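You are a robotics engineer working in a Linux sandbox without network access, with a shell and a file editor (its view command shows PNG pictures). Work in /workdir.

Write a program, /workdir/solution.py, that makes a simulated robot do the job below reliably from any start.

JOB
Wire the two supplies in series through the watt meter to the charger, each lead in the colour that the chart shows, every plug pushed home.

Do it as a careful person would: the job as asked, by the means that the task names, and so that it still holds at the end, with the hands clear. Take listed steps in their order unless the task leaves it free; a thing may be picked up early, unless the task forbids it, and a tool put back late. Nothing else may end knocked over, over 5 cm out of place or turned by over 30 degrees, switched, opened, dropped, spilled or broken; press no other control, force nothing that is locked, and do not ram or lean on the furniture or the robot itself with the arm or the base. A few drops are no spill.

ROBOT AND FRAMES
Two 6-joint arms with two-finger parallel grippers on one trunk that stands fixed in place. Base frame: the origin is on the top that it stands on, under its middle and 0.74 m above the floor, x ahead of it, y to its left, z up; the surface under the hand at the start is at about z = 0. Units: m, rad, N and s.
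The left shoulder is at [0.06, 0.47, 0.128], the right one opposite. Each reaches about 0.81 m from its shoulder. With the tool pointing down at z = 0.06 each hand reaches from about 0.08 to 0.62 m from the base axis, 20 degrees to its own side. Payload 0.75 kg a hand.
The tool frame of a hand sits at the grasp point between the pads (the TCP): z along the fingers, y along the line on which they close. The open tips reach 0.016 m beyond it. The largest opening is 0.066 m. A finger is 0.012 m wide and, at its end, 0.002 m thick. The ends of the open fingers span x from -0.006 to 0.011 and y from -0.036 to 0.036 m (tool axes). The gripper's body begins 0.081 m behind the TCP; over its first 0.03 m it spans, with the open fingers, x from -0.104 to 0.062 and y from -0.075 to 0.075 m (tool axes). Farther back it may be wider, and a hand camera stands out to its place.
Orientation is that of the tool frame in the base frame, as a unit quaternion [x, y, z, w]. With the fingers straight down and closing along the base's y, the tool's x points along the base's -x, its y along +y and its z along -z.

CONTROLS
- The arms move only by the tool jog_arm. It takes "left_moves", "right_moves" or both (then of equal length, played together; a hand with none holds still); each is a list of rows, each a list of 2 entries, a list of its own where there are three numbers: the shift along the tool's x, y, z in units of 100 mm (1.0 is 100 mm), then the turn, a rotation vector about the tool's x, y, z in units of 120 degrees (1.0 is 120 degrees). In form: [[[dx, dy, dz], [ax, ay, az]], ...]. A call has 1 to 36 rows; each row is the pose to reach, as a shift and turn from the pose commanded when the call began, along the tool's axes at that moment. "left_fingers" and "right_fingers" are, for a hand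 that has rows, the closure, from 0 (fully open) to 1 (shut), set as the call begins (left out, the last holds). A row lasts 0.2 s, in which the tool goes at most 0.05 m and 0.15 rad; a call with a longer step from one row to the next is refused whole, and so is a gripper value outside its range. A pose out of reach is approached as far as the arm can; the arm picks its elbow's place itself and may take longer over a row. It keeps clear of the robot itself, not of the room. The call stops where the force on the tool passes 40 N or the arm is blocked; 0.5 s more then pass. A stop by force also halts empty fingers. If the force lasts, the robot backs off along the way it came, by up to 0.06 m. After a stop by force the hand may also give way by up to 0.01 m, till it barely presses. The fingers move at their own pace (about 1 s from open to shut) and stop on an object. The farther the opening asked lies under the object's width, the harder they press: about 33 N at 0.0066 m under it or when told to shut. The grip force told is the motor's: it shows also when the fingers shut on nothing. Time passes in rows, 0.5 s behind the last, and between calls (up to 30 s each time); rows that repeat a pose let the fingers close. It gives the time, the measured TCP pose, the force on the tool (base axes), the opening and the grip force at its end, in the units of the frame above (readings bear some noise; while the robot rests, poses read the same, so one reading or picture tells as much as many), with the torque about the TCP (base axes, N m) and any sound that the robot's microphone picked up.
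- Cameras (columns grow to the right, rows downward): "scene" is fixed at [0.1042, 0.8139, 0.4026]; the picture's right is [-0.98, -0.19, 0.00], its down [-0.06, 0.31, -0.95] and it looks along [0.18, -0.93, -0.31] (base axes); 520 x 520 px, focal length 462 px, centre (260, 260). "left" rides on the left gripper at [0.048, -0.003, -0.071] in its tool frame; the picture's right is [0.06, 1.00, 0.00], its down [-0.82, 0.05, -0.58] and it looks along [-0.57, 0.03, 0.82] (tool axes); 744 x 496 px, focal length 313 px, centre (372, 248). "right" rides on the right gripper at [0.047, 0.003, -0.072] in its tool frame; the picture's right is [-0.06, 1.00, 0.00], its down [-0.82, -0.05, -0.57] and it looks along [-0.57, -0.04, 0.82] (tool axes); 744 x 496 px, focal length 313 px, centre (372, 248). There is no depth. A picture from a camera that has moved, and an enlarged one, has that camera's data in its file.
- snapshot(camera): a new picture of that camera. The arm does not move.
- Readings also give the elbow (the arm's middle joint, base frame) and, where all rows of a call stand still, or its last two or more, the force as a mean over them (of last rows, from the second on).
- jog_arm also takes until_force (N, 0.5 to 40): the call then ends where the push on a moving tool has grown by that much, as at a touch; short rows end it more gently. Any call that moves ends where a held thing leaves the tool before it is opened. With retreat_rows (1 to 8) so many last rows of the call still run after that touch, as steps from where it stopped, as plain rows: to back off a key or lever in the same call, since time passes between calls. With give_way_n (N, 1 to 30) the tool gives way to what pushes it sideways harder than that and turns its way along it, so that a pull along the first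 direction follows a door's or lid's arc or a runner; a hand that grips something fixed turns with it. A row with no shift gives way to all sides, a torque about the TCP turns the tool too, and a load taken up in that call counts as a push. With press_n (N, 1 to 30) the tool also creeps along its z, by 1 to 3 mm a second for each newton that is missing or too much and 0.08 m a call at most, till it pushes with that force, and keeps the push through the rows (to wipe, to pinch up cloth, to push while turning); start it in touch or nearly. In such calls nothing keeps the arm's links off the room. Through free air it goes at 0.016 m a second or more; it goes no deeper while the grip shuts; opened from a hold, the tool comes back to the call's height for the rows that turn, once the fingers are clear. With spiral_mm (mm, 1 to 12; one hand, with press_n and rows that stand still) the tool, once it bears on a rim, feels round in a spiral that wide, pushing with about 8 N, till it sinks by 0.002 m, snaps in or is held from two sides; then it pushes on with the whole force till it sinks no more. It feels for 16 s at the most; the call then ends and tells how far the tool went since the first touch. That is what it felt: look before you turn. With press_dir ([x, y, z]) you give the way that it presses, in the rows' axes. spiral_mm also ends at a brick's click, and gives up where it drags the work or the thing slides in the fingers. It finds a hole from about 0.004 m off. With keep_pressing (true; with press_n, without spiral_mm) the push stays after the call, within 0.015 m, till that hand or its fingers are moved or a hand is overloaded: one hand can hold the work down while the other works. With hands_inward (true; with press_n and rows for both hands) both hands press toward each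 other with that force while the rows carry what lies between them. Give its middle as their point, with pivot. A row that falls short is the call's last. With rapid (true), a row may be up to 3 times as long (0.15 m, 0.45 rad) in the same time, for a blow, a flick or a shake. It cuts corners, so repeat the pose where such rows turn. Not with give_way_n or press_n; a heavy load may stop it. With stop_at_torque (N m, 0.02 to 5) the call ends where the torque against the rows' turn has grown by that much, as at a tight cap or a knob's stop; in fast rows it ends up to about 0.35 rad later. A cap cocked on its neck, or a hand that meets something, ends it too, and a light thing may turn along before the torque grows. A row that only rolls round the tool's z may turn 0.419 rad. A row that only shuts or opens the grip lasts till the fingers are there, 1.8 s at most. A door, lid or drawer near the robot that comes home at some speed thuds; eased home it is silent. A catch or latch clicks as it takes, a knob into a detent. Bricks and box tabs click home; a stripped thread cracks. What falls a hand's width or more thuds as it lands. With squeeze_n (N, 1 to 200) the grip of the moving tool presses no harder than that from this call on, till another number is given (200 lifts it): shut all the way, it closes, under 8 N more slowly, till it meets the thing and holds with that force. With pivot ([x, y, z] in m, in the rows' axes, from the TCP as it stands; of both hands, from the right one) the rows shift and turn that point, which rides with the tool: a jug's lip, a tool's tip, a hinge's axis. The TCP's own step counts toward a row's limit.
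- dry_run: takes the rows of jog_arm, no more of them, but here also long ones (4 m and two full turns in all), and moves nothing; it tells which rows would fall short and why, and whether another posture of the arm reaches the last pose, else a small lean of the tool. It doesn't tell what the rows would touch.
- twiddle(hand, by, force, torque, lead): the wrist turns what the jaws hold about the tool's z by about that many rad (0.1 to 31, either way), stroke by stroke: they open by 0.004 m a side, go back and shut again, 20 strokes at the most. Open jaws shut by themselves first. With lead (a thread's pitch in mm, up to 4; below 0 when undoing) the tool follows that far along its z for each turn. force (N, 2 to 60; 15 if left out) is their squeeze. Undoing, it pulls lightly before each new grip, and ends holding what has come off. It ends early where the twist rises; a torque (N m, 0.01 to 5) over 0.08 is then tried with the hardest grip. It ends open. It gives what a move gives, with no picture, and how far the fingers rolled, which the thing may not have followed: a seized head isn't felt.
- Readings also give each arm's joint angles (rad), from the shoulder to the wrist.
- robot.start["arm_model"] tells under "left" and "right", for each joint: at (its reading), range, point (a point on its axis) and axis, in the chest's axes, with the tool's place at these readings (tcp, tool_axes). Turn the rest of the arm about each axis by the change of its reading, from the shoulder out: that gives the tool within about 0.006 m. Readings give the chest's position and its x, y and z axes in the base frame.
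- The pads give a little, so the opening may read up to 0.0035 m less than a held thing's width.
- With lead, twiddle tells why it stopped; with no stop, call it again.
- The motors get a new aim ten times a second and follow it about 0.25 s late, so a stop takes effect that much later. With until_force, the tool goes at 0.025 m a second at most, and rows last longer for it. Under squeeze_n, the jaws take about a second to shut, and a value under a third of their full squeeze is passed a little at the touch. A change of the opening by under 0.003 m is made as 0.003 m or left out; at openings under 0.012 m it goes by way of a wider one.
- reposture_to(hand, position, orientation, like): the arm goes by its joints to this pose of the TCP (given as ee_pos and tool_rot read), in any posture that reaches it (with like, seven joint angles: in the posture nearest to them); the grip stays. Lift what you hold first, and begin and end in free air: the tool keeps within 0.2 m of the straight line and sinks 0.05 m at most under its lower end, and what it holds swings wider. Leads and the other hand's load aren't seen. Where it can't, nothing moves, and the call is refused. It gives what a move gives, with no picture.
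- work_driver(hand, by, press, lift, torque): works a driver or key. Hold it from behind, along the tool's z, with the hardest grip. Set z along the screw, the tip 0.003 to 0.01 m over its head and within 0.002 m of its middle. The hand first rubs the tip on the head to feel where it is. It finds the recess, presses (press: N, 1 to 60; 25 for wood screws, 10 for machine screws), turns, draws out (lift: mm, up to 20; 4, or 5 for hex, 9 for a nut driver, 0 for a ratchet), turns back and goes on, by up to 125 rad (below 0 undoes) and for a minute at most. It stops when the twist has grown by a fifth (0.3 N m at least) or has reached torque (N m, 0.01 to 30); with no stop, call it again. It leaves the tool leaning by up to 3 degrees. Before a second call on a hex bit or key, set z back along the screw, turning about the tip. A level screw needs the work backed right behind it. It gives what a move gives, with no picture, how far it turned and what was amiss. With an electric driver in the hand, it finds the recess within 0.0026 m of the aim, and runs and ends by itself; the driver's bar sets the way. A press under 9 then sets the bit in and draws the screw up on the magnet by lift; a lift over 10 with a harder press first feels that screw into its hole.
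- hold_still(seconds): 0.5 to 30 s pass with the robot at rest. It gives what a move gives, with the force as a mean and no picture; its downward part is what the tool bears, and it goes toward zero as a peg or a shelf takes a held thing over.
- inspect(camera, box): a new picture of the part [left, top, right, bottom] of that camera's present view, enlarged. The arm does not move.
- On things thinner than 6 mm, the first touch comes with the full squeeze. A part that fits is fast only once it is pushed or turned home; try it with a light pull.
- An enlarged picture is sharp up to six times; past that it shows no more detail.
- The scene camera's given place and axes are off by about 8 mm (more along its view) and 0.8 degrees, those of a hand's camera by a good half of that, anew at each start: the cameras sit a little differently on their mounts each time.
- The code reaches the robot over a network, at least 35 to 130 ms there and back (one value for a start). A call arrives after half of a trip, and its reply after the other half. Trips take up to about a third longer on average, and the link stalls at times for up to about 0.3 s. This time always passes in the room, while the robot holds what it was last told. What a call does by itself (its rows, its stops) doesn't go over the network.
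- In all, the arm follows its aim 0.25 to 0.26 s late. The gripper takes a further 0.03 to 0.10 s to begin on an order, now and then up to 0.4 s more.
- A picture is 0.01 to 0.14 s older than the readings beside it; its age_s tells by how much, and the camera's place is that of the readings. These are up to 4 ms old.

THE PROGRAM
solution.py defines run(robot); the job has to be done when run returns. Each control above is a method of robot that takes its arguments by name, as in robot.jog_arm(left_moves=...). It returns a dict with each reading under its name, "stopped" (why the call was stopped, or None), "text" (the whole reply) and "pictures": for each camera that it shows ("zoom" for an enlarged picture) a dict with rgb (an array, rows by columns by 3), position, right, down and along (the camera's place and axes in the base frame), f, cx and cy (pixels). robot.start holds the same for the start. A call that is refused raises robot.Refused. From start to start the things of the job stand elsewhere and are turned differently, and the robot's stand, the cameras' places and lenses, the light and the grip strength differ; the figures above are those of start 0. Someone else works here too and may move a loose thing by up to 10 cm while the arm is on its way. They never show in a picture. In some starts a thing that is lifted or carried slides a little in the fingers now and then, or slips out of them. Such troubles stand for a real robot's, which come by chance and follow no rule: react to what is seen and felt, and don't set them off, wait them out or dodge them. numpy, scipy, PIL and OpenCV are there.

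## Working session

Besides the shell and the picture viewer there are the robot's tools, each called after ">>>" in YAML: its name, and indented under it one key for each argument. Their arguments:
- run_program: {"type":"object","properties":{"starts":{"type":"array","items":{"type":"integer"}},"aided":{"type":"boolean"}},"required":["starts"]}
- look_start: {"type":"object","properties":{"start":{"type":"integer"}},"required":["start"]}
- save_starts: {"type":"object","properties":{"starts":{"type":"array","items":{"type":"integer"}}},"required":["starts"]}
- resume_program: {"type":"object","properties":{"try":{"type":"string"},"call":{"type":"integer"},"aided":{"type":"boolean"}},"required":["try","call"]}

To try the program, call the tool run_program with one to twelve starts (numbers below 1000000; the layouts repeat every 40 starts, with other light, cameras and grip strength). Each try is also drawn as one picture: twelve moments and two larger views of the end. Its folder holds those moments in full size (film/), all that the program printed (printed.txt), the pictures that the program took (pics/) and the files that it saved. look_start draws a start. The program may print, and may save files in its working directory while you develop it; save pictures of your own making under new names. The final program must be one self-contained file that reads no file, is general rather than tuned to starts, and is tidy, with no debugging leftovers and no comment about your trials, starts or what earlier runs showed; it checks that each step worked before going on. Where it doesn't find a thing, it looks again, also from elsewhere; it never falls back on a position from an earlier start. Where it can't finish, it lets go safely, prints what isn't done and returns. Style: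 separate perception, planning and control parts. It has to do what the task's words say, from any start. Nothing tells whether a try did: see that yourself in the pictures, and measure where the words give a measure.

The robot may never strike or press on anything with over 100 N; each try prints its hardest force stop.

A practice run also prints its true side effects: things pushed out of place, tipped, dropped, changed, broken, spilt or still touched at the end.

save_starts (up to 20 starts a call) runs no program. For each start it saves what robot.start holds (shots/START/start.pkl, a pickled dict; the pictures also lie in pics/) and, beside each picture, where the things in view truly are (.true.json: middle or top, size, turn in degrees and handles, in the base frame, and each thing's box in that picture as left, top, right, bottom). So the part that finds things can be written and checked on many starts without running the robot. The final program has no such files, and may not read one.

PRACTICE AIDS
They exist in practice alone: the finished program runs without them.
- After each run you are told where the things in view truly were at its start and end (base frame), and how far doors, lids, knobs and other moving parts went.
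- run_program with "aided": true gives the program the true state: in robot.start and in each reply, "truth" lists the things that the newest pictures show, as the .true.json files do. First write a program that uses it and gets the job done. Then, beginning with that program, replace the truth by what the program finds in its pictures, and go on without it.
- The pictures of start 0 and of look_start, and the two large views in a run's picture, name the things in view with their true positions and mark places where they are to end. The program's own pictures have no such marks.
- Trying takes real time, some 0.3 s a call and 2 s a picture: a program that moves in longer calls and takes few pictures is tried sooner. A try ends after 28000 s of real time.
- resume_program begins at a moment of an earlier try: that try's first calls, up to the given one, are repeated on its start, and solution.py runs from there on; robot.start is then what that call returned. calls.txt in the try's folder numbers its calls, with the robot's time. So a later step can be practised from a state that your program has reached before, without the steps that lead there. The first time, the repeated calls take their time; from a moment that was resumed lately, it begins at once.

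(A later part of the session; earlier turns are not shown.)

```bash
cd /workdir; cat src/o_lookout.py src/g_mat.py; cat dev.py sol_dev.py tr.py lg.py st.py
```

```text
# ======================================================================================
# Control: looking round
# ======================================================================================

STATION = np.array([0.25, 0.2, 0.55])  # Where the left camera looks down from; the right one opposite.
# Where the left camera sees most of the panel from: its place, and the hand's yaw and pitch in degrees.
PANEL_VIEWS = (([0.13, 0.18, 0.2], -10, 38), ([0.14, 0.03, 0.2], 5, 38), ([0.16, 0.1, 0.18], 0, 42),
               ([0.17, 0.22, 0.22], -20, 35), ([0.12, 0.08, 0.24], 0, 35))


class Lookout:
    """Takes the hands' cameras to where they see the mat and the panel."""

    def __init__(self, hands, calibration):
        self.hands, self.calibration = hands, calibration
        self.map_shifts = {hand.side: np.zeros(3) for hand in hands}

    @property
    def rig(self):
        return self.calibration.rig

    def park(self, hand, shift=(0, 0, 0)):
        """Take a hand high up, to where its camera sees its half of the mat between the open fingers."""
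        lifts = [hand.pose.shifted([0, 0, height - hand.pose.p[2]]) for height in (0.14, 0.11, 0.08, 0.05)
                 if height > hand.pose.p[2] + 0.01]
        for lifted in itertools.islice(filter(hand.reaches, lifts), 1):
            hand.go(lifted, speed=0.02)
        tool = hand.behind_camera((STATION + shift) * [1, hand.sign, 1], hand_axes(hand.sign * 90 * DEG, -45 * DEG))
        eye, gap = tool(hand.mount.p), tool(FINGERTIP)
        aim = eye + (gap - eye) * eye[2] / (eye[2] - gap[2])
        hand.go(tool.shifted([STATION[0] + shift[0] - aim[0], 0, 0]), speed=0.046, opening=FULL_OPENING)

    def mat_map(self, hand, shift):
        """A map of a hand's half of the mat, from its station shifted by so much."""
        self.park(hand, shift)
        views = [hand.look(np.array([[x, hand.sign * y, 0] for x in (0.04, 0.46) for y in span]))
                 for span in ((-0.17, 0.17), (0.15, 0.49))]
        for view in views:
            view.camera = view.camera.shifted(self.map_shifts[hand.side])
        return MatMap(views, self.rig, [0.26, hand.sign * 0.16], [0.25, 0.34])

    def correct_maps(self, mapped, found):
        """Learn how far the maps are off, from a plug that was then seen from close by."""
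        miss = (found.middle - mapped.middle) * [1, 1, 0]
        if np.linalg.norm(miss) < 0.01:
            self.map_shifts[mapped.mat.side] += 0.5 * miss

    def search_rig(self, view):
        """Look for the row of sockets at any distance. True if it was found."""
        fixes, before = [], self.calibration.state[-3:].copy()
        for distance in np.arange(0.26, 0.50, 0.03):
            self.calibration.suppose_rig([distance, 0.03, 0.0], [0.015, 0.1, 4 * DEG])
            fix = self.calibration.locate(view)
            if fix:
                fixes.append((sum(fix.support.values()), distance, fix))
        support, distance, fix = max(fixes, key=lambda entry: entry[0], default=(0, 0, None))
        note("search", support, distance)
        if support < 3.0:
            self.calibration.suppose_rig(before, [0.015, 0.015, 2 * DEG])
            return False
        self.calibration.suppose_rig([distance, 0.03, 0.0], [0.05, 0.2, 10 * DEG])
        self.calibration.learn(view, fix)
        return True

    def see_panel(self, view):
        """Measure a view against the sockets and learn from it. None if they aren't made out."""
        fix = self.calibration.locate(view)
        note("panel", fix and (fix.camera.twist_from(self.calibration.forecast(view)[0]) * np.repeat([1000, 1 / DEG], 3)).round(1), fix and np.round(list(fix.support.values()), 1))
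        if fix is None or sum(fix.support.values()) < 1.3:
            return None
        self.calibration.learn(view, fix)
        return fix

    def look_from(self, hand, place, yaw, pitch):
        """A picture with the camera at a place; place and yaw are given as for the left hand."""
        hand.go(hand.behind_camera(np.multiply(place, [1, hand.sign, 1]), hand_axes(hand.sign * yaw * DEG, pitch * DEG)),
                opening=FULL_OPENING)
        return hand.look()

    def find_rig(self, hand):
        """Find the rig wherever it stands, from one place after the other."""
        if not any(self.search_rig(self.look_from(hand, *place)) for place in PANEL_VIEWS):
            raise Setback("the sockets were not found")

    def look_at_sockets(self, hand, along):
        """A view of the sockets round a place along the panel, and its fix. Finds a moved rig again."""
        for attempt in range(3):
            hand.go(self.rig @ Pose([-0.04, along + 0.02 * attempt * hand.sign, 0.125], hand_axes(0, 20 * DEG)), opening=FULL_OPENING)
            view = hand.look(self.rig(np.array(list(itertools.product((0, -0.05), (along - 0.12, along + 0.12), (0.02, 0.06))))))
            fix = self.see_panel(view)
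            if fix:
                return view, fix
            self.find_rig(hand)
        raise Setback("the sockets were not made out")

    def measure_camera(self, hand):
        """Find how a hand's camera truly sits, from its fingertips against the mat."""
        views = [hand.lens]
        for x, y in ((0.14, 0.2), (0.11, 0.17), (0.13, 0.23), (0.10, 0.13), (0.15, 0.26), (0.09, 0.2)):
            views.append(self.look_from(hand, [x, y, 0.18], 0, 0))
            mount = measure_mount(views, hand.told_mount) if len(views) > 3 else None
            if mount:
                hand.mount = mount
                break
        note(hand.side, "mount", len(views), hand.mount.twist_from(hand.told_mount)[:3] * 1000)

    def calibrate(self):
        """Find the rig, and with its sockets each arm's errors."""
        self.park(self.hands[1])
        for hand in self.hands:
            self.measure_camera(hand)
            if hand is self.hands[0]:
                self.find_rig(hand)
            fixes = filter(None, (self.see_panel(self.look_from(hand, *place)) for place in PANEL_VIEWS[hand is self.hands[0]:]))
            if not list(itertools.islice(fixes, 1 if hand is self.hands[0] else 2)):
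                self.find_rig(hand)
            for y in (0.04, 0.18):
                hand.go(Pose([self.rig.p[0] - 0.05, hand.sign * y, 0.095], hand_axes(self.rig.yaw, 22 * DEG)))
                self.see_panel(hand.look())
            self.park(hand)


# ======================================================================================
# Perception: plugs and cables on the mat
# ======================================================================================

COLOURS = ("black", "red", "yellow")
# What the leads' colours look like, relative to the mat's.
RED_ON_MAT, YELLOW_ON_MAT = np.array([1.45, 0.33, 0.30]), np.array([1.55, 1.12, 0.32])
CABLE_STEP = 5 * MM
ROBOT_FEET = [((0.0, 0.0), 0.052), ((0.06, 0.47), 0.112), ((0.06, -0.47), 0.112)]


def behind_rig(rig, eye, points):
    """Which points on the bench lie under the rig or are hidden by it."""
    eye, points = rig.inverse(eye), rig.inverse(points)
    hidden = np.zeros(points.shape[:-1], bool)
    for height, half_width in [(0.0, RIG_HALF_WIDTH), (0.016, RIG_HALF_WIDTH)] + [(z, BOX_HALF_WIDTH) for z in (0.03, 0.05, 0.075)]:
        crossing = points + (eye - points) * ((height - points[..., 2:]) / (eye[2] - points[..., 2:]))
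        hidden |= (crossing[..., 0] > -0.004) & (np.abs(crossing[..., 1]) < half_width + 0.002)
    return hidden


def colour_shares(image, seen):
    """How much of each place black, red and yellow cover, with the mat as the reference."""
    coarse, known = image[::4, ::4], seen[::4, ::4]
    blueness = coarse[..., 2] / (coarse[..., 0] + 10)
    mat = np.median(coarse[known & (blueness >= np.percentile(blueness[known], 45))], 0)
    bare, red, yellow = np.moveaxis(image / mat @ np.linalg.inv([np.ones(3), RED_ON_MAT, YELLOW_ON_MAT]), -1, 0)
    total = np.maximum(bare + red + yellow, 0.05)
    level = np.where(seen, cv2.blur(total, (3, 3)), 0).astype(np.float32)
    light = np.clip(cv2.morphologyEx(level, cv2.MORPH_CLOSE, cv2.getStructuringElement(cv2.MORPH_ELLIPSE, (27, 27))), 0.62, 1.1)
    vivid = (np.maximum(red, 0) + np.maximum(yellow, 0)) / total
    black = np.clip((0.8 - total / light) / 0.22, 0, 1) * np.clip(2.6 - 4 * vivid, 0, 1)
    shares = np.stack([black] + [(part - 0.04) / np.maximum(total, 0.6 * light) / 0.8 for part in (red, yellow)])
    return (np.clip(shares, 0, 1) * seen).astype(np.float32)


class MatMap:
    """The mat seen from above, a millimetre to a cell, put together from views of one place."""

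    def __init__(self, views, rig, middle, half_size):
        self.origin = np.subtract(middle[:2], half_size)
        self.side, self.eye = views[0].side, views[0].camera.p
        x, y = np.meshgrid(*(np.arange(round(2 * half / MM)) * MM for half in half_size), indexing="ij")
        points = np.stack([x + self.origin[0], y + self.origin[1], np.full_like(x, BODY_HALF)], -1)
        clear = np.all([np.hypot(points[..., 0] - a, points[..., 1] - b) > r for (a, b), r in ROBOT_FEET], 0)
        self.shares, self.seen = np.zeros((3, *x.shape), np.float32), np.zeros(x.shape, bool)
        for view in views:
            local = view.camera.inverse(points)
            pixels = view.project(local)
            seen = clear & view.shows(pixels) & past_fingers(view, local) & ~behind_rig(rig, view.camera.p, points)
            if seen[::4, ::4].sum() > 50:
                self.shares = np.maximum(self.shares, colour_shares(view.sample(pixels), seen))
                self.seen |= seen

    def sample(self, layer, points):
        """A layer's values at an array of (x, y) places; zero outside the map."""
        cells = ((np.reshape(points, (-1, points.shape[-2], 2)) - self.origin) / MM)[..., ::-1].astype(np.float32)
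        return cv2.remap(layer.astype(np.float32, copy=False), cells, None, cv2.INTER_LINEAR).reshape(points.shape[:-1])

    def share(self, colour):
        return self.shares[COLOURS.index(colour)]

    def bridged(self, colour):
        """A colour's share, continued under the cables of other colours that cross it."""
        own = self.share(colour)
        closed = cv2.morphologyEx(own, cv2.MORPH_CLOSE, cv2.getStructuringElement(cv2.MORPH_ELLIPSE, (11, 11)))
        return np.maximum(own, np.minimum(0.9 * closed, self.shares.sum(0)))

    def apparent(self, points):
        """Where points above the mat appear in the map."""
        return (self.eye + (points - self.eye) * (self.eye[2] - BODY_HALF) / (self.eye[2] - points[..., 2:]))[..., :2]

    def shows(self, point):
        return self.sample(self.seen, self.apparent(point)[None])[0] > 0.5

    def lifted(self, places, heights):
        """The points at these heights that appear at these places of the map."""
        shares = (self.eye[2] - heights) / (self.eye[2] - BODY_HALF)
        return np.column_stack([self.eye[:2] + (places - self.eye[:2]) * shares[:, None], heights])

    def clutter(self, pose, points, but=None):
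        """How much of these places of a frame cables and plugs cover, one colour left out if asked."""
        places = pose.p[:2] + points @ pose.R[:2, :2].T
        shares = np.max([self.sample(self.share(colour), places) for colour in COLOURS if colour != but], 0)
        return np.clip(2 * shares - 0.8, 0, 1).mean()

    def bare_share(self, point):
        """How much of what is seen round a point is bare mat."""
        around = point[:2] + np.mgrid[-30:31:3, -30:31:3].reshape(2, -1).T * MM
        bare = self.sample(self.seen & (self.shares.sum(0) < 0.2), around)
        return bare.sum() / max(self.sample(self.seen, around).sum(), 1.0)


@dataclass(eq=False)
class Plug:
    """A plug and its pose in the base frame, how well it was seen, and in which map or socket.

    The maps differ by some millimetres, so its sightings in the others are kept as well.
    """
    colour: str
    pose: Pose
    score: float
    mat: MatMap = None
    socket: str = None
    sightings: dict = field(default_factory=dict)

    @property
    def middle(self):
        return self.pose([-BODY_LENGTH / 2, 0, 0])

    @property
    def tail(self):
        return self.pose([-BODY_LENGTH - BOOT_LENGTH - 2 * MM, 0, 0])


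def patch(along, across):
    """Points (x, y) of a plug's frame, from lists in millimetres; both sides of its axis."""
    return np.array([(x, side * y) for x in along for y in across for side in (-1, 1)]) * MM


PLUG_PATCHES = {
    "flanks": patch(np.linspace(-26, -4, 9), [4.3]), "spine": patch(np.linspace(-27, -3, 9), [1.5]),
    "left": np.abs(patch(np.linspace(-27, -3, 7), [9.5])) * [-1, 1], "right": np.abs(patch(np.linspace(-27, -3, 7), [9.5])) * [-1, -1],
    "shoulders": patch([4, 7], [5.0]), "hips": patch([-36, -39], [6.5]),
    "boot": patch([-32, -35], [1.5]), "cable": patch([-40, -43, -46], [0.3]),
    "pin": patch([5, 8, 11, 14], [0.3]), "beside pin": patch([7, 11, 15], [5.0]), "beyond": patch([22, 25, 28], [0.3]),
}


def plug_scores(mat, layer, places, yaws):
    """How much like a plug a layer of the map looks, at rows of places and yaws."""
    turns = np.stack([np.cos(yaws), np.sin(yaws), -np.sin(yaws), np.cos(yaws)], -1).reshape(-1, 2, 2)

    def mean(values, name):
        return mat.sample(values, places[:, None] + PLUG_PATCHES[name] @ turns).mean(1)

    own = {name: mean(layer, name) for name in PLUG_PATCHES}
    body = 0.65 * own["flanks"] + 0.35 * own["spine"]
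    edges = 0.2 * (own["left"] + own["right"]) + 0.25 * own["shoulders"] + 0.2 * own["hips"]
    brass = np.clip(3 * (mean(mat.share("yellow"), "pin") - mean(mat.share("yellow"), "beside pin")), 0, 1)
    ends = 0.15 * own["boot"] + 0.1 * own["cable"] + 0.1 * brass - 0.1 * own["beyond"] - 0.1 * own["pin"]
    return body - edges + ends * body


def find_plugs(mat, colour):
    """Things of one colour that look like plugs, the best first."""
    layer = mat.bridged(colour)
    cells = np.argwhere(((cv2.blur(layer, (7, 7)) > 0.6) & (cv2.blur(layer, (41, 41)) < 0.62))[::2, ::2])[:6000] * 2
    if not len(cells):
        return []
    yaws = np.arange(0, 360, 15) * DEG
    middles = mat.origin + cells * MM
    fronts = BODY_LENGTH / 2 * np.column_stack([np.cos(yaws), np.sin(yaws)])
    scores = np.array([plug_scores(mat, layer, middles + front, np.full(len(cells), yaw)) for yaw, front in zip(yaws, fronts)])
    best, turn = scores.max(0), scores.argmax(0)
    plugs = []
    while best.max() > 0.45 and len(plugs) < 10:
        guess = np.r_[middles[best.argmax()], yaws[turn[best.argmax()]]]
        for reach in (1.0, 0.5, 0.25):
            trials = guess + reach * np.array(list(itertools.product([-2 * MM, 0, 2 * MM], [-2 * MM, 0, 2 * MM], [-0.12, 0, 0.12])))
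            fronts = BODY_LENGTH / 2 * np.column_stack([np.cos(trials[:, 2]), np.sin(trials[:, 2])])
            scores = plug_scores(mat, layer, trials[:, :2] + fronts, trials[:, 2])
            guess, front = trials[scores.argmax()], fronts[scores.argmax()]
        plugs.append(Plug(colour, Pose.flat(*(guess[:2] + front), guess[2], BODY_HALF), float(scores.max()), mat))
        local = (middles - guess[:2]) @ plugs[-1].pose.R[:2, :2]
        best[(np.abs(local[:, 0]) < 0.026) & (np.abs(local[:, 1]) < 0.009)] = 0
        best[best.argmax()] *= np.linalg.norm(middles[best.argmax()] - guess[:2]) > 0.008
    return plugs


def trace_cable(mat, colour, start, heading, ends):
    """Follow a cable from `start` by a beam search.

    Each of the `ends` is (x, y, heading on arrival), or None for anywhere. Returns for each the cost
    of the best way there, which is about the centimetres of it that no cable is seen on, and that way.
    """
    step = CABLE_STEP
    layer = mat.share(colour)
    hidden = np.maximum(np.delete(mat.shares, COLOURS.index(colour), 0).max(0), ~mat.seen)
    bends = np.array([-0.6, -0.36, -0.2, -0.08, 0, 0.08, 0.2, 0.36, 0.6])
    ways = (start + np.array([-3, -1.5, 0, 1.5, 3])[:, None] * MM * [-np.sin(heading), np.cos(heading)])[:, None]
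    headings, costs = np.full(len(ways), heading), np.zeros(len(ways))
    results = [(np.inf, None)] * len(ends)
    for count in range(1, int(1.25 * CABLE_LENGTH / step)):
        turned = (headings[:, None] + bends).ravel()
        ahead = np.column_stack([np.cos(turned), np.sin(turned)])
        places = np.repeat(ways[:, -1], len(bends), 0) + step * ahead
        side = ahead[:, ::-1] * [-5.5 * MM, 5.5 * MM]
        probes = np.stack([places, places - step / 2 * ahead, places + side, places - side], 1)
        values = mat.sample(layer, probes)
        on_cable = np.clip(1.7 * values[:, :2].mean(1) - 0.8 * values[:, 2:].min(1), 0, 1)
        on_cable = np.maximum(on_cable, 0.55 * mat.sample(hidden, probes[:, :2]).mean(1))
        totals = (costs[:, None] + 2.5 * bends ** 2).ravel() + 0.5 * (1 - on_cable)
        order = np.argsort(totals)
        cells = np.column_stack([places[order] / (2.5 * MM), wrap(turned[order]) / 0.2]).round().astype(int)
        keep = order[np.sort(np.unique(cells @ [1_000_000, 100, 1], return_index=True)[1])[:900]]
        ways = np.concatenate([ways[keep // len(bends)], places[keep, None]], 1)
        headings, costs = turned[keep], totals[keep]
        length_cost = (max(abs(count * step - TRACED_LENGTH) - 0.015, 0) / 0.02) ** 2 * 0.5
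        for index, end in enumerate(ends):
            arrivals = costs + length_cost
            if end is not None:
                arrivals += ((ways[:, -1] - end[:2]) ** 2).sum(1) / (8 * MM) ** 2 + 2 * wrap(headings - end[2]) ** 2
            if arrivals.min() < results[index][0]:
                results[index] = (arrivals.min(), ways[arrivals.argmin()])
    return results
import glob,pickle,json,sys,time,os
for _f in sorted(glob.glob('/workdir/src/*.py')): exec(compile(open(_f).read(),_f,'exec'))
np.set_printoptions(suppress=True,linewidth=200,precision=2)
from m import mont
def views(run):
    out=[]; last=None
    for i,(n,k,r,*c) in enumerate(pickle.load(open(run+'/log.pkl','rb'))):
        if 'left_ee_pos' in r: last=r
        for cam,p in r.get('pictures',{}).items():
            v=View(p); v.hand=k.get('camera',cam); v.kind=n; v.index=i; v.reading=last; v.truth=r.get('truth'); out.append(v)
    return out
def draw(im,px,col=(0,255,0),s=1):
    for u in np.reshape(px,(-1,2)):
        if np.all(np.abs(u)<5000): cv2.circle(im,tuple(np.round((u+.5)*s*16-8).astype(int).tolist()),12,col,-1,cv2.LINE_AA,4)
def true_plugs(truth):
    out=[]
    for t in truth:
        if 'plug' in t['name']:
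            R=rotation([0,0,(t['yaw']+90)*DEG])@rotation([0,(t['tilt']-90)*DEG,0])
            out.append((t['name'].split()[0],Pose(np.array(t['centre'])+R@[0.0106,0,0],R)))
    return out
def show_plug(v,pose,colour,size=300,gain=1.3):
    pts,nrm,tg,found,on=outline_edges(v,pose,colour,0.6*MM); px=v.project(pose(pts))
    c=(px.min(0)+px.max(0))/2; h=(px.max(0)-px.min(0)).max()*0.62; s=size/(2*h)
    M=np.array([[s,0,size/2-s*c[0]],[0,s,size/2-s*c[1]]]); im=cv2.warpAffine((v.rgb[...,::-1]*gain).clip(0,255).astype('u1'),M,(size,size),flags=cv2.INTER_CUBIC)
    draw(im,(px*s+M[:,2])[found]); draw(im,(px*s+M[:,2])[~found],(255,0,255)); return im[::-1,::-1].copy()
class _R: pass
def load_job(run):
    L=pickle.load(open(run+'/log.pkl','rb')); r=_R(); r.start=L[0][2]; job=Job(r)
    st,mounts=pickle.load(open(run+'/cal.pkl','rb')); job.calibration.state=st; job.calibration.covariance=np.eye(27)*1e-3**2
    H={h.side:h for h in job.hands}
    for s,m in mounts.items(): H[s].mount=Pose(*m)
    vs=[]
    for v in views(run):
        if v.kind=='start' or v.hand=='scene': continue
        h=H[v.hand]; job.robot.reading=v.reading; v.n=v.index; v.side=v.hand; v.opening=h.opening
        v.angles=h.arm.angles_at(v.read@h.told_mount.inverse); vs.append(h.placed(v))
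    return job,vs,L
def map_image(m,plugs=(),ways=()):
    b,r,y=m.shares; im=np.where(m.seen[...,None],235,170)*np.ones(3); 
    im=im*(1-np.clip(b+r+y,0,1))[...,None]+r[...,None]*[0,0,230]+y[...,None]*[0,190,220]; im=im.clip(0,255).astype('u1')
    def px(p): return ((np.asarray(p)[...,:2]-m.origin)/MM)[...,::-1]
    for w in ways:
        if w is not None: draw(im,px(w),(0,200,0))
    for p in plugs:
        c=px(p.pose([[0,.008,0],[.017,0,0],[0,-.008,0],[-.03,-.008,0],[-.03,.008,0]])); cv2.polylines(im,[np.round(c).astype(int)],True,(255,80,0),1,cv2.LINE_AA)
    im=im[::-1,::-1].copy()
    for p in plugs:
        c=np.array(im.shape[1::-1])-px(p.pose([.02,0,0])); cv2.putText(im,'%d'%(p.score*100),(int(c[0])-8,int(c[1])),0,.4,(200,0,0),1,cv2.LINE_AA)
    return im

ROBOT=None; JOB=None; NOTES=[]; STATES=[]
def _fmt(a):
    if isinstance(a,np.ndarray): return '['+' '.join('%.1f'%v if abs(a).max()>1.5 else '%.2f'%v for v in a.ravel())+']'
    if isinstance(a,(float,np.floating)): return '%.4g'%a
    return str(a).replace('np.float64','')
def note(*a,bench=None):
    n=len(ROBOT.log)-1 if ROBOT else 0
    line='%d '%n+' '.join(_fmt(x) for x in a); NOTES.append(line)
    if ROBOT is None: print(line); return
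    STATES.append((n,JOB.calibration.state.copy(),JOB.calibration.covariance.copy(),set(JOB.filled)))
    if bench is not None:
        P=bench.loose
        cv2.imwrite('map%03d.png'%n,np.hstack([map_image(m,P,[np.array([m.apparent(p) for p in w]) for (mm,_),(c,w) in bench.cables.items() if mm is m]) for m in bench.maps[:2]]))
def finish():
    open('notes.txt','w').write('\n'.join(NOTES)+'\n')
    pickle.dump((JOB.calibration.state,{h.side:(h.mount.p,h.mount.R) for h in JOB.hands}),open('cal.pkl','wb'))
    pickle.dump(STATES,open('states.pkl','wb'))
    print('filled',len(JOB.filled),'steps',sum('STEP' in l for l in NOTES),'retries',sum('RETRY' in l for l in NOTES),'again',sum('AGAIN' in l for l in NOTES),'setbacks',sum('SETBACK' in l for l in NOTES))
def bench_at(run,n=None):
    job,vs,L=load_job(run); ST=pickle.load(open(run+'/states.pkl','rb')); st=[s for s in ST if n is None or s[0]<=n][-1]
    job.calibration.state=st[1]; H={h.side:h for h in job.hands}
    V=[H[v.side].placed(v) for v in vs if v.n<=st[0]][-4:]
    maps=[MatMap(V[2*k:2*k+2],job.rig,[0.26,h.sign*0.16],[0.25,0.34]) for k,h in enumerate(job.hands)]
    return job,Bench(maps,job.rig,job.links,st[3],[])
import sys; sys.path.insert(0,'/workdir')
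import dev
from rec import Rec
def run(robot):
    robot=Rec(robot); dev.ROBOT=robot
    dev.MOST_STEPS=45
    job=dev.Job(robot); dev.JOB=job
    try:
        print('result',job.run())
    finally:
        robot.save(); dev.finish()
"""python3 tr.py run n... : truth of rig and of the plugs near the panel (mm, rig frame: gap, nearest socket, dy, dz)"""
import pickle,glob,sys,numpy as np
S={"S1-":0.2625,"S1+":0.2225,"S2-":0.1675,"S2+":0.1275,"IN-":0.0638,"IN+":0.0238,"OUT-":-0.028,"OUT+":-0.068,"CH-":-0.152,"CH+":-0.192}
def state(truth):
    rig=[t for t in truth if t['name']=='charging rig']
    if not rig: return 'no rig'
    rig=rig[0]; yaw=np.radians(rig['yaw']+90); c=np.array(rig['centre']); R=np.array([[np.cos(yaw),-np.sin(yaw),0],[np.sin(yaw),np.cos(yaw),0],[0,0,1]])
    out='rig %d %d %.0f |'%(c[0]*1000,c[1]*1000,rig['yaw']+90)
    for t in truth:
        if 'plug' in t['name']:
            p=(np.array(t['centre'])-c*[1,1,0])@R+[0.086,0,0]
            if p[2]>0.025 and p[0]>-0.06:
                k=min(S,key=lambda k:abs(S[k]-p[1])); out+=' %s@%s(%.0f,%.0f,%.0f y%d t%d)'%(t['name'][0],k,(p[0]+0.0106)*1000,(p[1]-S[k])*1000,(p[2]-0.042)*1000,t['yaw']+90,t['tilt']-90)
    return out
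if __name__=='__main__':
    run=glob.glob('runs/'+sys.argv[1])[0]; L=pickle.load(open(run+'/log.pkl','rb'))
    for n in map(int,sys.argv[2:]): print(n,state(L[n][2]['truth']))
"""python3 lg.py run n1 n2 ... : text of calls"""
import pickle,glob,sys,re
run=glob.glob('runs/'+sys.argv[1])[0]; L=pickle.load(open(run+'/log.pkl','rb'))
for n in map(int,sys.argv[2:]):
    nm,k,r=L[n][:3]
    t=[l for l in r['text'].split('\n') if not re.match(r'(left|right)_|chest|time_s|truth',l)]
    print(n,nm,{a:b for a,b in k.items() if 'moves' not in a},'t=%.1f'%r.get('time_s',0),'| heard',r.get('heard'),'| stopped',r.get('stopped'),'|',' / '.join(t)[:330])
"""python3 st.py RUNGLOB : per run, force at snap, wiggles, gap checks"""
import glob,sys,re
for run in sorted(glob.glob('runs/'+sys.argv[1])):
    N=[l.split(None,2) for l in open(run+'/notes.txt')]; out=[]; gaps=[]; last=None; w=0; hold=''
    for n,k,*r in N:
        r=r[0].strip() if r else ''
        if k=='STEP' or k=='AGAIN': w=0; hold=''
        if k=='push':
            if r.startswith('w'): w+=1
            else: last=r
        if k=='hold': hold='H'
        if k=='CHECK': out.append(r.replace('supply ','S').replace('meter ','').replace('charger','ch').replace(' ','')+':'+last.split()[0]+hold+'w'*w)
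        if k=='gap': gaps.append(r.split()[-3][0]+re.sub(r'[() ]','',r[r.index('('):]) if '(' in r else r.split()[-2][0]+'None')
    print(run[5:],' '.join(out)); print('    ',' '.join(gaps))
```

```bash
cd /workdir; python3 st.py '021*'; echo; awk '$1>=365 && $1<=392' runs/021_start125/notes.txt; awk '$1>=515 && $1<=570' runs/021_start125/notes.txt
```

```text
021_start121 S1-:22.5Hww in-:27.5w S1+:15w S2-:20w S2+:25Hw in+:20w out+:17.5w ch+:22.5Hw ch-:22.5Hw
     b0.72,-0.8 b0.71,-0.8 y1.0,0.9 y1.0,1.4 r0.76,-0.4 r0.75,-0.3 r0.75,-0.0 r0.8,0.1 b0.42,-0.5
021_start125 in-:20w S1-:15w S1+:17.5w S2-:20w S2+:12.5w in+:22.5w ch-:15w out+:25w ch+:20w
     b0.68,-1.1 b0.71,0.2 y0.98,0.2 y0.99,0.3 r0.8,-0.4 r0.71,-0.6 b0.42,-0.5 b0.82,2.1 r0.79,-0.2 r0.78,-0.1 b0.53,0.1 y0.94,0.1 y0.98,0.2 r0.75,-0.3 b0.64,-0.5 r0.48,3.5 b0.7,2.4 r0.7,-0.6 b0.44,-0.4 r0.78,-0.2 r0.6,-0.4 b0.69,2.5 b0.7,2.8 b0.71,2.7 b0.73,0.5 y0.95,0.0 y0.96,0.1 r0.84,-0.2 b0.66,-2.7 r0.76,-0.4 b0.69,2.8 r0.68,-0.6 b0.41,-0.4 r0.78,-0.3
021_start130 S1+:17.5w S2-:15w in-:15w S1-:22.5Hww out+:27.5Hw ch+:22.5Hw S2+:20w in+:22.5w ch-:20w out-:25w
     y0.99,1.2 y1.0,1.1 b0.74,-0.6 b0.68,-1.0 r0.83,-0.5 r0.81,0.2 r0.82,-0.4 r0.79,0.3 b0.44,-0.5 b0.46,-0.7 b0.75,-0.3 y0.98,1.3 y1.0,1.3 r0.8,-0.3 b0.74,-0.4 r0.72,0.2 b0.62,-2.9 r0.72,-0.3 b0.36,-1.9 r0.77,-0.3
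021_start134 S1+:15w S2-:20w out+:22.5w ch+:12.5w in-:17.5w S1-:15w ch-:20w out-:15w S2+:20w in+:25ww
     y0.94,1.5 y0.98,1.3 r0.78,-0.2 r0.81,0.2 b0.68,-0.6 b0.64,-0.5 b0.45,-0.6 b0.64,-0.5 r0.85,0.9 r0.75,-0.5 b0.5,-0.1 y0.95,1.0 y1.0,1.0 r0.82,0.8 b0.68,-0.5 r0.69,-0.7 b0.72,-0.0 r0.79,-0.3 b0.44,-0.4 r0.75,-0.2
021_start136 S1+:15w S2-:22.5Hw in-:22.5w S1-:25Hww out+:32.5Hw ch+:25Hww S2+:25Hw in+:25w ch-:22.5Hw out-:27.5w
     y1.0,1.1 y1.0,0.3 b0.71,-0.5 b0.69,-0.6 r0.71,-0.3 r0.76,-0.3 r0.72,-0.3 r0.72,-0.1 b0.43,-0.6 b0.61,-0.8 b0.71,0.1 y0.97,1.1 y1.0,0.6 r0.77,-0.3 b0.65,-0.0 r0.76,-0.2 b0.71,-0.5 r0.79,-0.3 b0.46,-0.5 r0.77,-0.2
021_start138 out+:32.5Hw ch+:27.5Hww S1+:20Hw S2-:27.5Hw ch-:17.5w out-:22.5w in-:25w S1-:20Hww S2+:25Hw in+:20w
     r0.81,-0.5 r0.69,0.0 y1.0,0.7 y1.0,0.2 b0.39,-2.7 b0.52,-0.7 b0.67,-0.7 b0.73,-0.6 r0.76,-0.3 r0.83,-0.2 b0.76,-0.3 y0.97,1.0 y0.98,0.4 r0.82,-0.2 b0.78,-0.4 r0.76,-0.2 b0.58,-2.9 r0.69,-0.4 b0.33,-2.8 r0.74,-0.3
021_start141 out+:20w ch+:15w S1+:15w S2-:15w ch-:17.5w out-:12.5 S2+:15w in-:27.5w S1-:17.5ww
     r0.78,-0.2 r0.85,1.3 y1.0,1.0 y1.0,1.1 b0.5,-0.5 b0.67,-0.1 r0.76,-0.3 r0.85,3.5 r0.88,2.6 r0.82,2.5 r0.88,2.3 b0.64,-0.7 b0.74,-0.7 b0.55,-0.2 y1.0,1.0 y1.0,1.2 r0.8,-0.0 b0.52,-0.3 r0.88,3.1 b0.65,0.7 r0.67,-2.7 b0.44,-1.3 r0.84,1.0
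021_start143 S1+:15w S2-:27.5Hw out+:30Hw ch+:27.5Hw S2+:22.5w in+:15w ch-:17.5w out-:22.5w in-:20w S1-:20Hw
     y0.99,0.3 y1.0,0.4 r0.83,-0.2 r0.77,-0.3 r0.78,-0.3 r0.79,0.3 b0.39,-0.0 b0.48,-0.7 b0.77,-0.6 b0.74,-0.7 b0.77,-0.3 y1.0,0.4 y1.0,0.4 r0.74,-0.0 b0.78,-0.2 r0.8,0.5 b0.68,-0.7 r0.72,-0.3 b0.48,0.2 r0.76,-0.3
021_start144 S1-:17.5w in-:17.5w S1+:20Hw S2-:20w S2+:25Hw in+:20w ch-:15w out-:12.5w out+:17.5Hwww ch+:25Hw
     b0.13,-3.0 b0.7,0.6 b0.71,-0.5 y0.99,0.2 y1.0,0.2 r0.71,-0.5 r0.75,0.6 b0.39,-0.6 b0.76,0.8 r0.82,1.0 r0.78,-0.1 b0.76,0.7 y1.0,0.4 y0.98,0.2 r0.76,-0.2 b0.72,-0.5 r0.73,0.3 b0.77,0.8 r0.72,0.8 b0.38,-0.4 r0.77,-0.5
021_start146 S1+:15w S2-:15w ch-:17.5w out-:15w S1-:20Hw in-:27.5w S2+:15w in+:15w ch+:22.5Hww
     y1.0,0.7 y0.99,0.5 b0.45,-2.4 b0.66,-0.9 b0.66,-0.9 b0.61,-0.8 r0.72,-0.2 r0.78,-0.5 r0.77,3.2 r0.73,-0.7 r0.78,-0.4 b0.74,-0.4 y0.99,0.7 y1.0,0.6 r0.77,-0.3 b0.5,-0.3 r0.79,-0.3 b0.67,-0.4 r0.75,-0.2 b0.49,-0.6 r0.7,-0.4
021_start150 in-:17.5w S1-:22.5Hww S2+:32.5Hw in+:22.5w ch-:25Hw out+:20w ch+:22.5Hw
     b0.68,-0.7 b0.77,0.4 r0.77,-0.1 r0.74,-0.2 b0.51,-0.5 b0.86,2.6 b0.89,2.4 b0.88,2.6 b0.78,2.6 r0.79,-0.2 r0.78,-0.5
021_start152 in-:25w S1-:17.5w S1+:17.5w S2-:20w S2+:22.5w in+:27.5w out-:20w ch+:27.5Hww
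     b0.64,-0.9 b0.72,-0.5 y0.97,0.7 y1.0,0.4 r0.74,-0.1 r0.78,-0.6 b0.12,-2.9 b0.61,3.6 b0.48,-0.5 b0.72,-0.9 r0.76,1.9 r0.78,0.9 b0.68,-1.1 y0.98,0.1 y0.99,0.3 r0.82,-0.2 b0.71,-0.6 r0.7,-0.3 b0.7,-0.5 r0.83,2.1 b0.48,-0.2 r0.79,0.7

365 come [-0.01 -0.57 -0.10]
366 push 4 [4.7 0.4 -0.0] [-6.0 7.0 0.0] 7 True
367 push w2 [8.9 0.4 0.5]
368 push 10 [11.2 0.3 0.4] [-11.0 6.0 -1.0] 7 True
369 push 12.5 [12.6 0.3 0.5] [-15.0 9.0 0.0] 7 True
370 push 15 [13.3 0.3 0.0] [-17.0 11.0 0.0] 7 True
371 push 17.5 [13.6 0.3 -0.1] [-17.0 7.0 3.0] 7 True
372 push 20 [13.8 0.2 -0.1] [-21.0 10.0 2.0] 7 True
373 push 22.5 [13.9 0.1 0.0] [-24.0 11.0 2.0] 7 True
374 push 25 [14.2 -0.1 -0.1] [-24.0 6.0 3.0] 7 True
375 push 27.5 [14.3 -0.2 -0.1] [-26.0 5.0 3.0] 7 True
376 push 30 [14.3 -0.1 -0.1] [-28.0 8.0 2.0] 7 True
379 hold [13.3 -217.3 91.4] [-0.0 -0.0 5.0]
380 hold [13.5 -217.3 91.2] [5.0 4.0 24.0]
381 push 32.5 [14.8 0.4 -0.6] [-31.0 6.0 4.0] 7 True
382 push 35 [14.9 0.6 -0.6] [-32.0 8.0 2.0] 7 True
386 NOSNAP meter out -
391 panel [-0.40 0.30 -0.30 -0.00 -0.00 -0.00] [0.60 0.60 0.50 0.60 1.00 0.60 0.70]
391 gap meter out - black ((0.82), (2.1))
391 state meter out - True None
520 panel [-0.40 0.20 -0.80 0.00 -0.30 -0.00] [0.50 0.60 0.70 0.70 0.20 0.60]
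520 gap meter in + red ((0.6), (-0.4))
520 state meter in + True None
522 AGAIN meter out - 0.002426
524 miss [-1.8 -2.8 2.0]
526 push 10 [14.5 -0.3 -0.3] [-16.0 14.0 4.0] 9 True
527 push 17 [15.0 -0.4 -0.3] [-18.0 9.0 6.0] 9 True
528 push 22 [15.5 -0.5 -0.3] [-26.0 17.0 4.0] 9 True
529 push 26 [15.6 -0.7 -0.5] [-28.0 16.0 6.0] 9 True
532 hold [14.9 -221.0 91.5] [3.0 0.0 7.0]
533 hold [15.1 -221.2 91.3] [5.0 5.0 25.0]
534 push 42 [16.0 -0.6 -0.4] [1.0 -1.0 2.0] 9 False
543 panel [-0.70 0.40 -0.60 -0.10 -0.20 -0.10] [0.60 0.60 0.70 0.40 0.70 0.70 0.40]
543 gap meter out - black ((0.69), (2.5))
543 state meter out - True 0.002467
545 AGAIN meter out - 0.002467
547 miss [-3.1 -3.2 -0.7]
549 push 10 [14.5 0.1 -0.1] [-11.0 7.0 1.0] 9 True
550 push 17 [14.8 0.1 -0.1] [-18.0 9.0 0.0] 9 True
551 push 22 [15.3 0.1 -0.2] [-23.0 12.0 -0.0] 9 True
552 push 26 [15.7 -0.0 -0.0] [-26.0 10.0 -0.0] 9 True
555 hold [13.3 -219.4 91.4] [0.0 1.0 4.0]
556 hold [13.6 -219.5 91.2] [1.0 2.0 20.0]
557 push 42 [15.6 -0.1 -0.0] [0.0 -0.0 2.0] 9 False
566 panel [-0.50 0.10 -0.80 -0.10 -0.20 -0.00] [0.60 0.60 0.70 0.50 0.70 0.60 0.40]
566 gap meter out - black ((0.7), (2.8))
566 state meter out - True 0.002778
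568 AGAIN meter out - 0.002778
570 miss [-3.1 -2.5 -2.4]
```

```bash
cd /workdir; awk '$1>=330 && $1<=410' runs/021_start141/notes.txt; echo ----; awk '$1>=420 && $1<=500' runs/021_start150/notes.txt
```

```text
330 come [0.21 -1.25 0.40]
331 come [-0.43 0.37 1.29]
332 push 4 [1.7 -0.2 0.3] [-8.0 7.0 1.0] 7 True
333 push w2 [5.1 -0.4 0.2]
334 push w4 [5.9 -0.6 0.7]
335 push 10 [6.1 -0.9 0.7] [-12.0 4.0 -0.0] 7 True
336 push 12.5 [9.6 -0.7 0.7] [-11.0 5.0 -3.0] 7 True
337 push 15 [11.0 -0.9 0.5] [-16.0 6.0 0.0] 7 True
338 push 17.5 [11.5 -1.0 0.5] [-17.0 5.0 1.0] 7 True
339 push 20 [12.2 -1.1 0.4] [-21.0 10.0 -0.0] 7 True
340 push 22.5 [12.5 -1.3 0.4] [-22.0 8.0 1.0] 7 True
341 push 25 [12.7 -1.4 0.8] [-24.0 7.0 2.0] 7 True
342 push 27.5 [13.0 -1.5 0.8] [-23.0 5.0 1.0] 7 True
343 push 30 [13.1 -1.7 0.8] [-28.0 10.0 0.0] 7 True
346 hold [12.3 -160.2 89.9] [2.0 1.0 5.0]
347 hold [12.3 -160.4 89.8] [6.0 4.0 23.0]
348 push 32.5 [13.4 -0.5 0.5] [-3.0 4.0 3.0] 7 False
352 NOSNAP meter in +
357 panel [-0.10 -0.10 -0.30 -0.00 -0.00 0.00] [0.50 0.60 0.90 0.60 0.50 0.60]
357 gap meter in + red ((0.85), (3.5))
357 state meter in + True 0.00355
359 AGAIN meter in + 0.00355
361 miss [-2.6 -3.5 2.6]
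363 push 10 [13.4 -0.4 0.0] [-15.0 10.0 2.0] 7 True
364 push 17 [13.7 -0.9 -0.2] [-21.0 10.0 4.0] 7 True
365 push 22 [13.7 -1.3 -0.1] [-29.0 16.0 1.0] 7 True
366 push 26 [13.7 -1.5 -0.1] [-27.0 9.0 4.0] 7 True
369 hold [14.7 -160.9 89.9] [0.0 -0.0 4.0]
370 hold [14.7 -161.0 89.9] [5.0 4.0 23.0]
371 push 42 [15.3 -0.3 -0.4] [0.0 2.0 1.0] 7 False
380 panel [-0.20 0.00 -0.30 -0.00 -0.10 0.00] [0.50 0.60 0.90 0.60 0.50 0.60]
380 gap meter in + red ((0.88), (2.6))
380 state meter in + True 0.002647
382 AGAIN meter in + 0.002647
384 miss [-3.2 -1.2 0.1]
386 push 10 [14.2 -0.3 0.0] [-12.0 8.0 3.0] 7 True
387 push 17 [14.2 -0.7 0.0] [-15.0 5.0 4.0] 7 True
388 push 22 [14.2 -0.9 0.0] [-23.0 10.0 1.0] 7 True
389 push 26 [14.2 -1.1 0.0] [-25.0 9.0 2.0] 7 True
392 hold [14.7 -162.0 89.8] [-1.0 -1.0 7.0]
393 hold [14.8 -162.1 89.8] [2.0 3.0 22.0]
394 push 42 [14.7 -0.4 -0.1] [-1.0 4.0 1.0] 7 False
403 panel [0.10 0.10 -0.00 -0.00 0.00 0.00] [0.60 0.60 0.90 0.60 0.50 0.60]
403 gap meter in + red ((0.82), (2.5))
403 state meter in + True 0.002503
405 AGAIN meter in + 0.002503
407 miss [-2.5 -2.9 4.0]
409 push 10 [14.4 -0.4 0.0] [-17.0 16.0 2.0] 7 True
410 push 17 [14.6 -0.8 -0.4] [-18.0 9.0 2.0] 7 True
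----
423 in hand [0.57, 0.59, 0.61]
423 held [-15.6 0.4 22.7] -27.16
425 in hand [0.65, 1.0, 0.83]
425 held [-15.6 0.3 22.8] -27.14
425 no rim None
427 in hand [0.63, 1.0, 0.52]
427 held [-15.5 0.3 22.7] -27.19
427 tip [-10.9 1.0 -0.3] axis [-0.12 0.00]
428 come [-0.35 -0.54 -0.48]
429 push 5 [0.2 -0.5 4.8] [-8.0 10.0 1.0] 5 True
430 come [-1.44 -0.05 -0.15]
431 push 4 [4.4 0.4 -0.1] [-6.0 4.0 -0.0] 5 True
432 push w2 [5.8 0.2 0.1]
433 push 10 [9.6 0.2 0.1] [-10.0 8.0 1.0] 5 True
434 push 12.5 [10.7 0.2 -0.1] [-13.0 9.0 1.0] 5 True
435 push 15 [11.5 0.5 0.2] [-15.0 10.0 1.0] 5 True
436 push 17.5 [12.0 0.4 0.2] [-17.0 9.0 2.0] 5 True
437 push 20 [12.2 0.3 0.4] [-20.0 12.0 1.0] 5 True
438 push 22.5 [12.6 0.2 0.4] [-20.0 6.0 4.0] 5 True
439 push 25 [12.9 0.2 -0.0] [-22.0 5.0 3.0] 5 True
440 push 27.5 [13.1 0.2 0.1] [-27.0 11.0 1.0] 5 True
441 push 30 [13.8 0.3 -0.0] [1.0 0.0 -2.0] 5 False
442 NOSNAP meter out -
447 panel [0.60 0.50 0.40 -0.10 0.30 -0.10] [0.60 0.60 0.60 0.60 1.00 0.60 0.60]
447 gap meter out - black ((0.86), (2.6))
447 state meter out - True 0.00256
449 AGAIN meter out - 0.00256
451 miss [-3.4 -1.1 -1.4]
453 push 10 [14.3 -0.0 0.0] [-9.0 4.0 3.0] 5 True
454 push 17 [14.3 -0.1 0.0] [-18.0 14.0 1.0] 5 True
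455 push 22 [14.4 -0.2 0.0] [-20.0 8.0 2.0] 5 True
456 push 26 [14.4 -0.2 0.0] [-24.0 13.0 0.0] 5 True
459 hold [15.6 -216.2 91.9] [-0.0 -3.0 5.0]
460 hold [15.7 -216.3 91.7] [4.0 5.0 19.0]
461 push 42 [14.7 -0.1 -0.1] [1.00 -1.00 1.00] 5 False
470 panel [0.60 0.10 0.60 -0.10 0.30 0.00] [0.60 0.60 0.50 0.60 1.00 0.60 0.50]
470 gap meter out - black ((0.89), (2.4))
470 state meter out - True 0.002419
472 AGAIN meter out - 0.002419
474 miss [-4.1 -3.4 2.4]
476 push 10 [14.6 -0.1 0.0] [-12.0 11.0 2.0] 5 True
477 push 17 [14.6 -0.2 -0.1] [-17.0 6.0 4.0] 5 True
478 push 22 [14.5 -0.2 -0.1] [-22.0 11.0 4.0] 5 True
479 push 26 [14.6 -0.4 -0.1] [-27.0 14.0 3.0] 5 True
482 hold [14.9 -220.8 91.8] [-1.0 -2.0 4.0]
483 hold [15.0 -221.0 91.6] [3.0 4.0 22.0]
484 push 42 [14.9 -0.2 -0.3] [1.00 -1.00 -1.00] 5 False
493 panel [0.50 -0.00 0.20 -0.10 0.30 -0.00] [0.70 0.60 0.50 0.60 1.00 0.60 0.60]
493 gap meter out - black ((0.88), (2.6))
493 state meter out - True 0.002554
495 AGAIN meter out - 0.002554
497 miss [-0.6 -3.1 -0.3]
499 push 10 [14.4 -0.0 0.0] [-11.0 9.0 1.0] 5 True
500 push 17 [14.3 -0.2 -0.0] [-15.0 5.0 3.0] 5 True
```

```bash
cd /workdir; python3 lg.py 021_start150 440 441 461 484; python3 lg.py 021_start141 343 348 371; python3 lg.py 021_start125 382 534 557; awk '$1>=478 && $1<=492' runs/021_start146/notes.txt;  awk '$1>=485 && $1<=505' runs/021_start152/notes.txt; awk '$1>=365 && $1<=402' runs/021_start152/notes.txt
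```

```text
440 jog_arm {} t=863.1 | heard None | stopped None | left joints allow a turn about the tool's z of: [4.538, -1.571]
441 jog_arm {} t=864.4 | heard None | stopped stopped in row 4 (left hand): the arm was blocked; the commanded pose is now the measured one | left joints allow a turn about the tool's z of: [4.538, -1.571] / stops so far: 1 / stopped in row 4 (left hand): the arm was blocked; the commanded pose is now the measured one
461 jog_arm {} t=915.1 | heard None | stopped stopped in row 4 (left hand): the arm was blocked; the commanded pose is now the measured one | left joints allow a turn about the tool's z of: [4.189, -1.745] / stops so far: 2 / stopped in row 4 (left hand): the arm was blocked; the commanded pose is now the measured one
484 jog_arm {} t=973.7 | heard None | stopped stopped in row 4 (left hand): the arm was blocked; the commanded pose is now the measured one | left joints allow a turn about the tool's z of: [4.189, -1.745] / stops so far: 3 / stopped in row 4 (left hand): the arm was blocked; the commanded pose is now the measured one
343 jog_arm {} t=641.0 | heard None | stopped None | left joints allow a turn about the tool's z of: [4.363, -1.571]
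348 jog_arm {} t=653.5 | heard None | stopped stopped in row 4 (left hand): the arm was blocked; the commanded pose is now the measured one | left joints allow a turn about the tool's z of: [4.363, -1.571] / stops so far: 1 / stopped in row 4 (left hand): the arm was blocked; the commanded pose is now the measured one
371 jog_arm {} t=710.7 | heard None | stopped stopped in row 4 (left hand): the arm was blocked; the commanded pose is now the measured one | left joints allow a turn about the tool's z of: [4.189, -1.92] / stops so far: 2 / stopped in row 4 (left hand): the arm was blocked; the commanded pose is now the measured one
382 jog_arm {} t=706.8 | heard None | stopped None | left joints allow a turn about the tool's z of: [4.363, -1.571]
534 jog_arm {} t=1020.8 | heard None | stopped stopped in row 5 (left hand): the force on the tool passed its limit at 40 N (the readings are from after the stop); the commanded pose is now the measured one | left joints allow a turn about the tool's z of: [4.189, -1.92] / stops so far: 2, the hardest at 40 N / stopped in row 5 (left hand): the force on the tool passed its limit at 40 N (the readings are from after the stop); the commanded pose is now the measured one
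557 jog_arm {} t=1079.7 | heard None | stopped stopped in row 5 (left hand): the arm was blocked; the commanded pose is now the measured one | left joints allow a turn about the tool's z of: [4.189, -1.92] / stops so far: 3, the hardest at 40 N / stopped in row 5 (left hand): the arm was blocked; the commanded pose is now the measured one
478 push 20 [11.3 1.0 0.8] [-22.0 -8.0 2.0] 8 True
479 push 22.5 [11.8 1.1 0.9] [-22.0 -7.0 1.0] 8 True
480 push 25 [12.1 1.3 0.9] [-23.0 -7.0 1.0] 8 True
483 hold [11.9 145.6 82.6] [2.0 -0.0 4.0]
484 hold [8.6 147.5 77.6] [2.0 0.0 22.0]
485 push 27.5 [12.6 1.6 0.6] [-27.0 -9.0 0.0] 8 True
486 push 30 [13.0 1.7 0.8] [-31.0 -13.0 -1.0] 8 True
487 push 32.5 [13.3 0.2 0.4] [-2.0 -7.0 -2.0] 8 False
491 NOSNAP meter out +
485 push 20 [14.4 -0.8 0.6] [-24.0 -16.0 2.0] 8 True
486 push 22.5 [14.4 -0.9 0.7] [-28.0 -16.0 3.0] 8 True
487 push 25 [14.7 -1.1 0.5] [-31.0 -20.0 -1.0] 8 True
490 hold [15.2 147.6 83.8] [2.0 -1.0 3.0]
491 hold [12.8 149.8 78.3] [4.0 -2.0 15.0]
492 push 27.5 [14.7 -1.2 0.5] [-32.0 -19.0 4.0] 8 True
493 push 30 [14.5 0.4 0.3] [4.0 6.0 -1.0] 8 False
497 NOSNAP meter out +
502 panel [-0.10 -0.40 0.40 0.00 0.10 0.00] [0.70 0.60 0.60 0.70 0.60 1.00]
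502 gap meter out + red ((0.76), (1.9))
502 state meter out + True None
365 push 17.5 [12.7 -0.9 0.1] [-20.0 -9.0 1.0] 6 True
366 push 20 [12.7 -1.0 0.1] [-23.0 -8.0 3.0] 6 True
369 hold [13.1 28.8 84.7] [-1.0 1.0 3.0]
370 hold [13.1 28.9 84.5] [2.0 -2.0 20.0]
371 push 22.5 [13.4 -1.1 0.2] [-23.0 -7.0 2.0] 6 True
372 push 25 [13.4 -1.3 0.2] [-28.0 -12.0 3.0] 6 True
373 push 27.5 [13.4 -1.3 0.1] [-28.0 -9.0 4.0] 6 True
374 push 30 [13.4 -1.4 0.2] [-35.0 -15.0 3.0] 6 True
375 push 32.5 [13.1 0.0 -0.1] [2.0 4.0 1.0] 6 False
379 NOSNAP charger -
384 panel [-0.40 -0.20 -0.00 0.00 -0.00 0.10] [1.00 1.00 0.70 0.90]
384 gap charger - black ((0.61), (3.6))
384 state charger - True 0.003634
386 AGAIN charger - 0.003634
388 miss [-2.4 2.5 -0.2]
390 push 10 [13.2 -1.0 0.1] [-15.0 -9.0 1.0] 6 True
391 push 17 [13.3 -1.3 0.2] [-18.0 -7.0 2.0] 6 True
392 push 22 [17.5 -1.6 0.3] [-22.0 -9.0 -1.0] 7 True
398 panel [-0.10 0.20 0.30 -0.00 0.10 0.00] [0.20 1.00 1.00 0.70 0.90]
398 gap charger - black ((0.48), (-0.5))
398 state charger - True None
```

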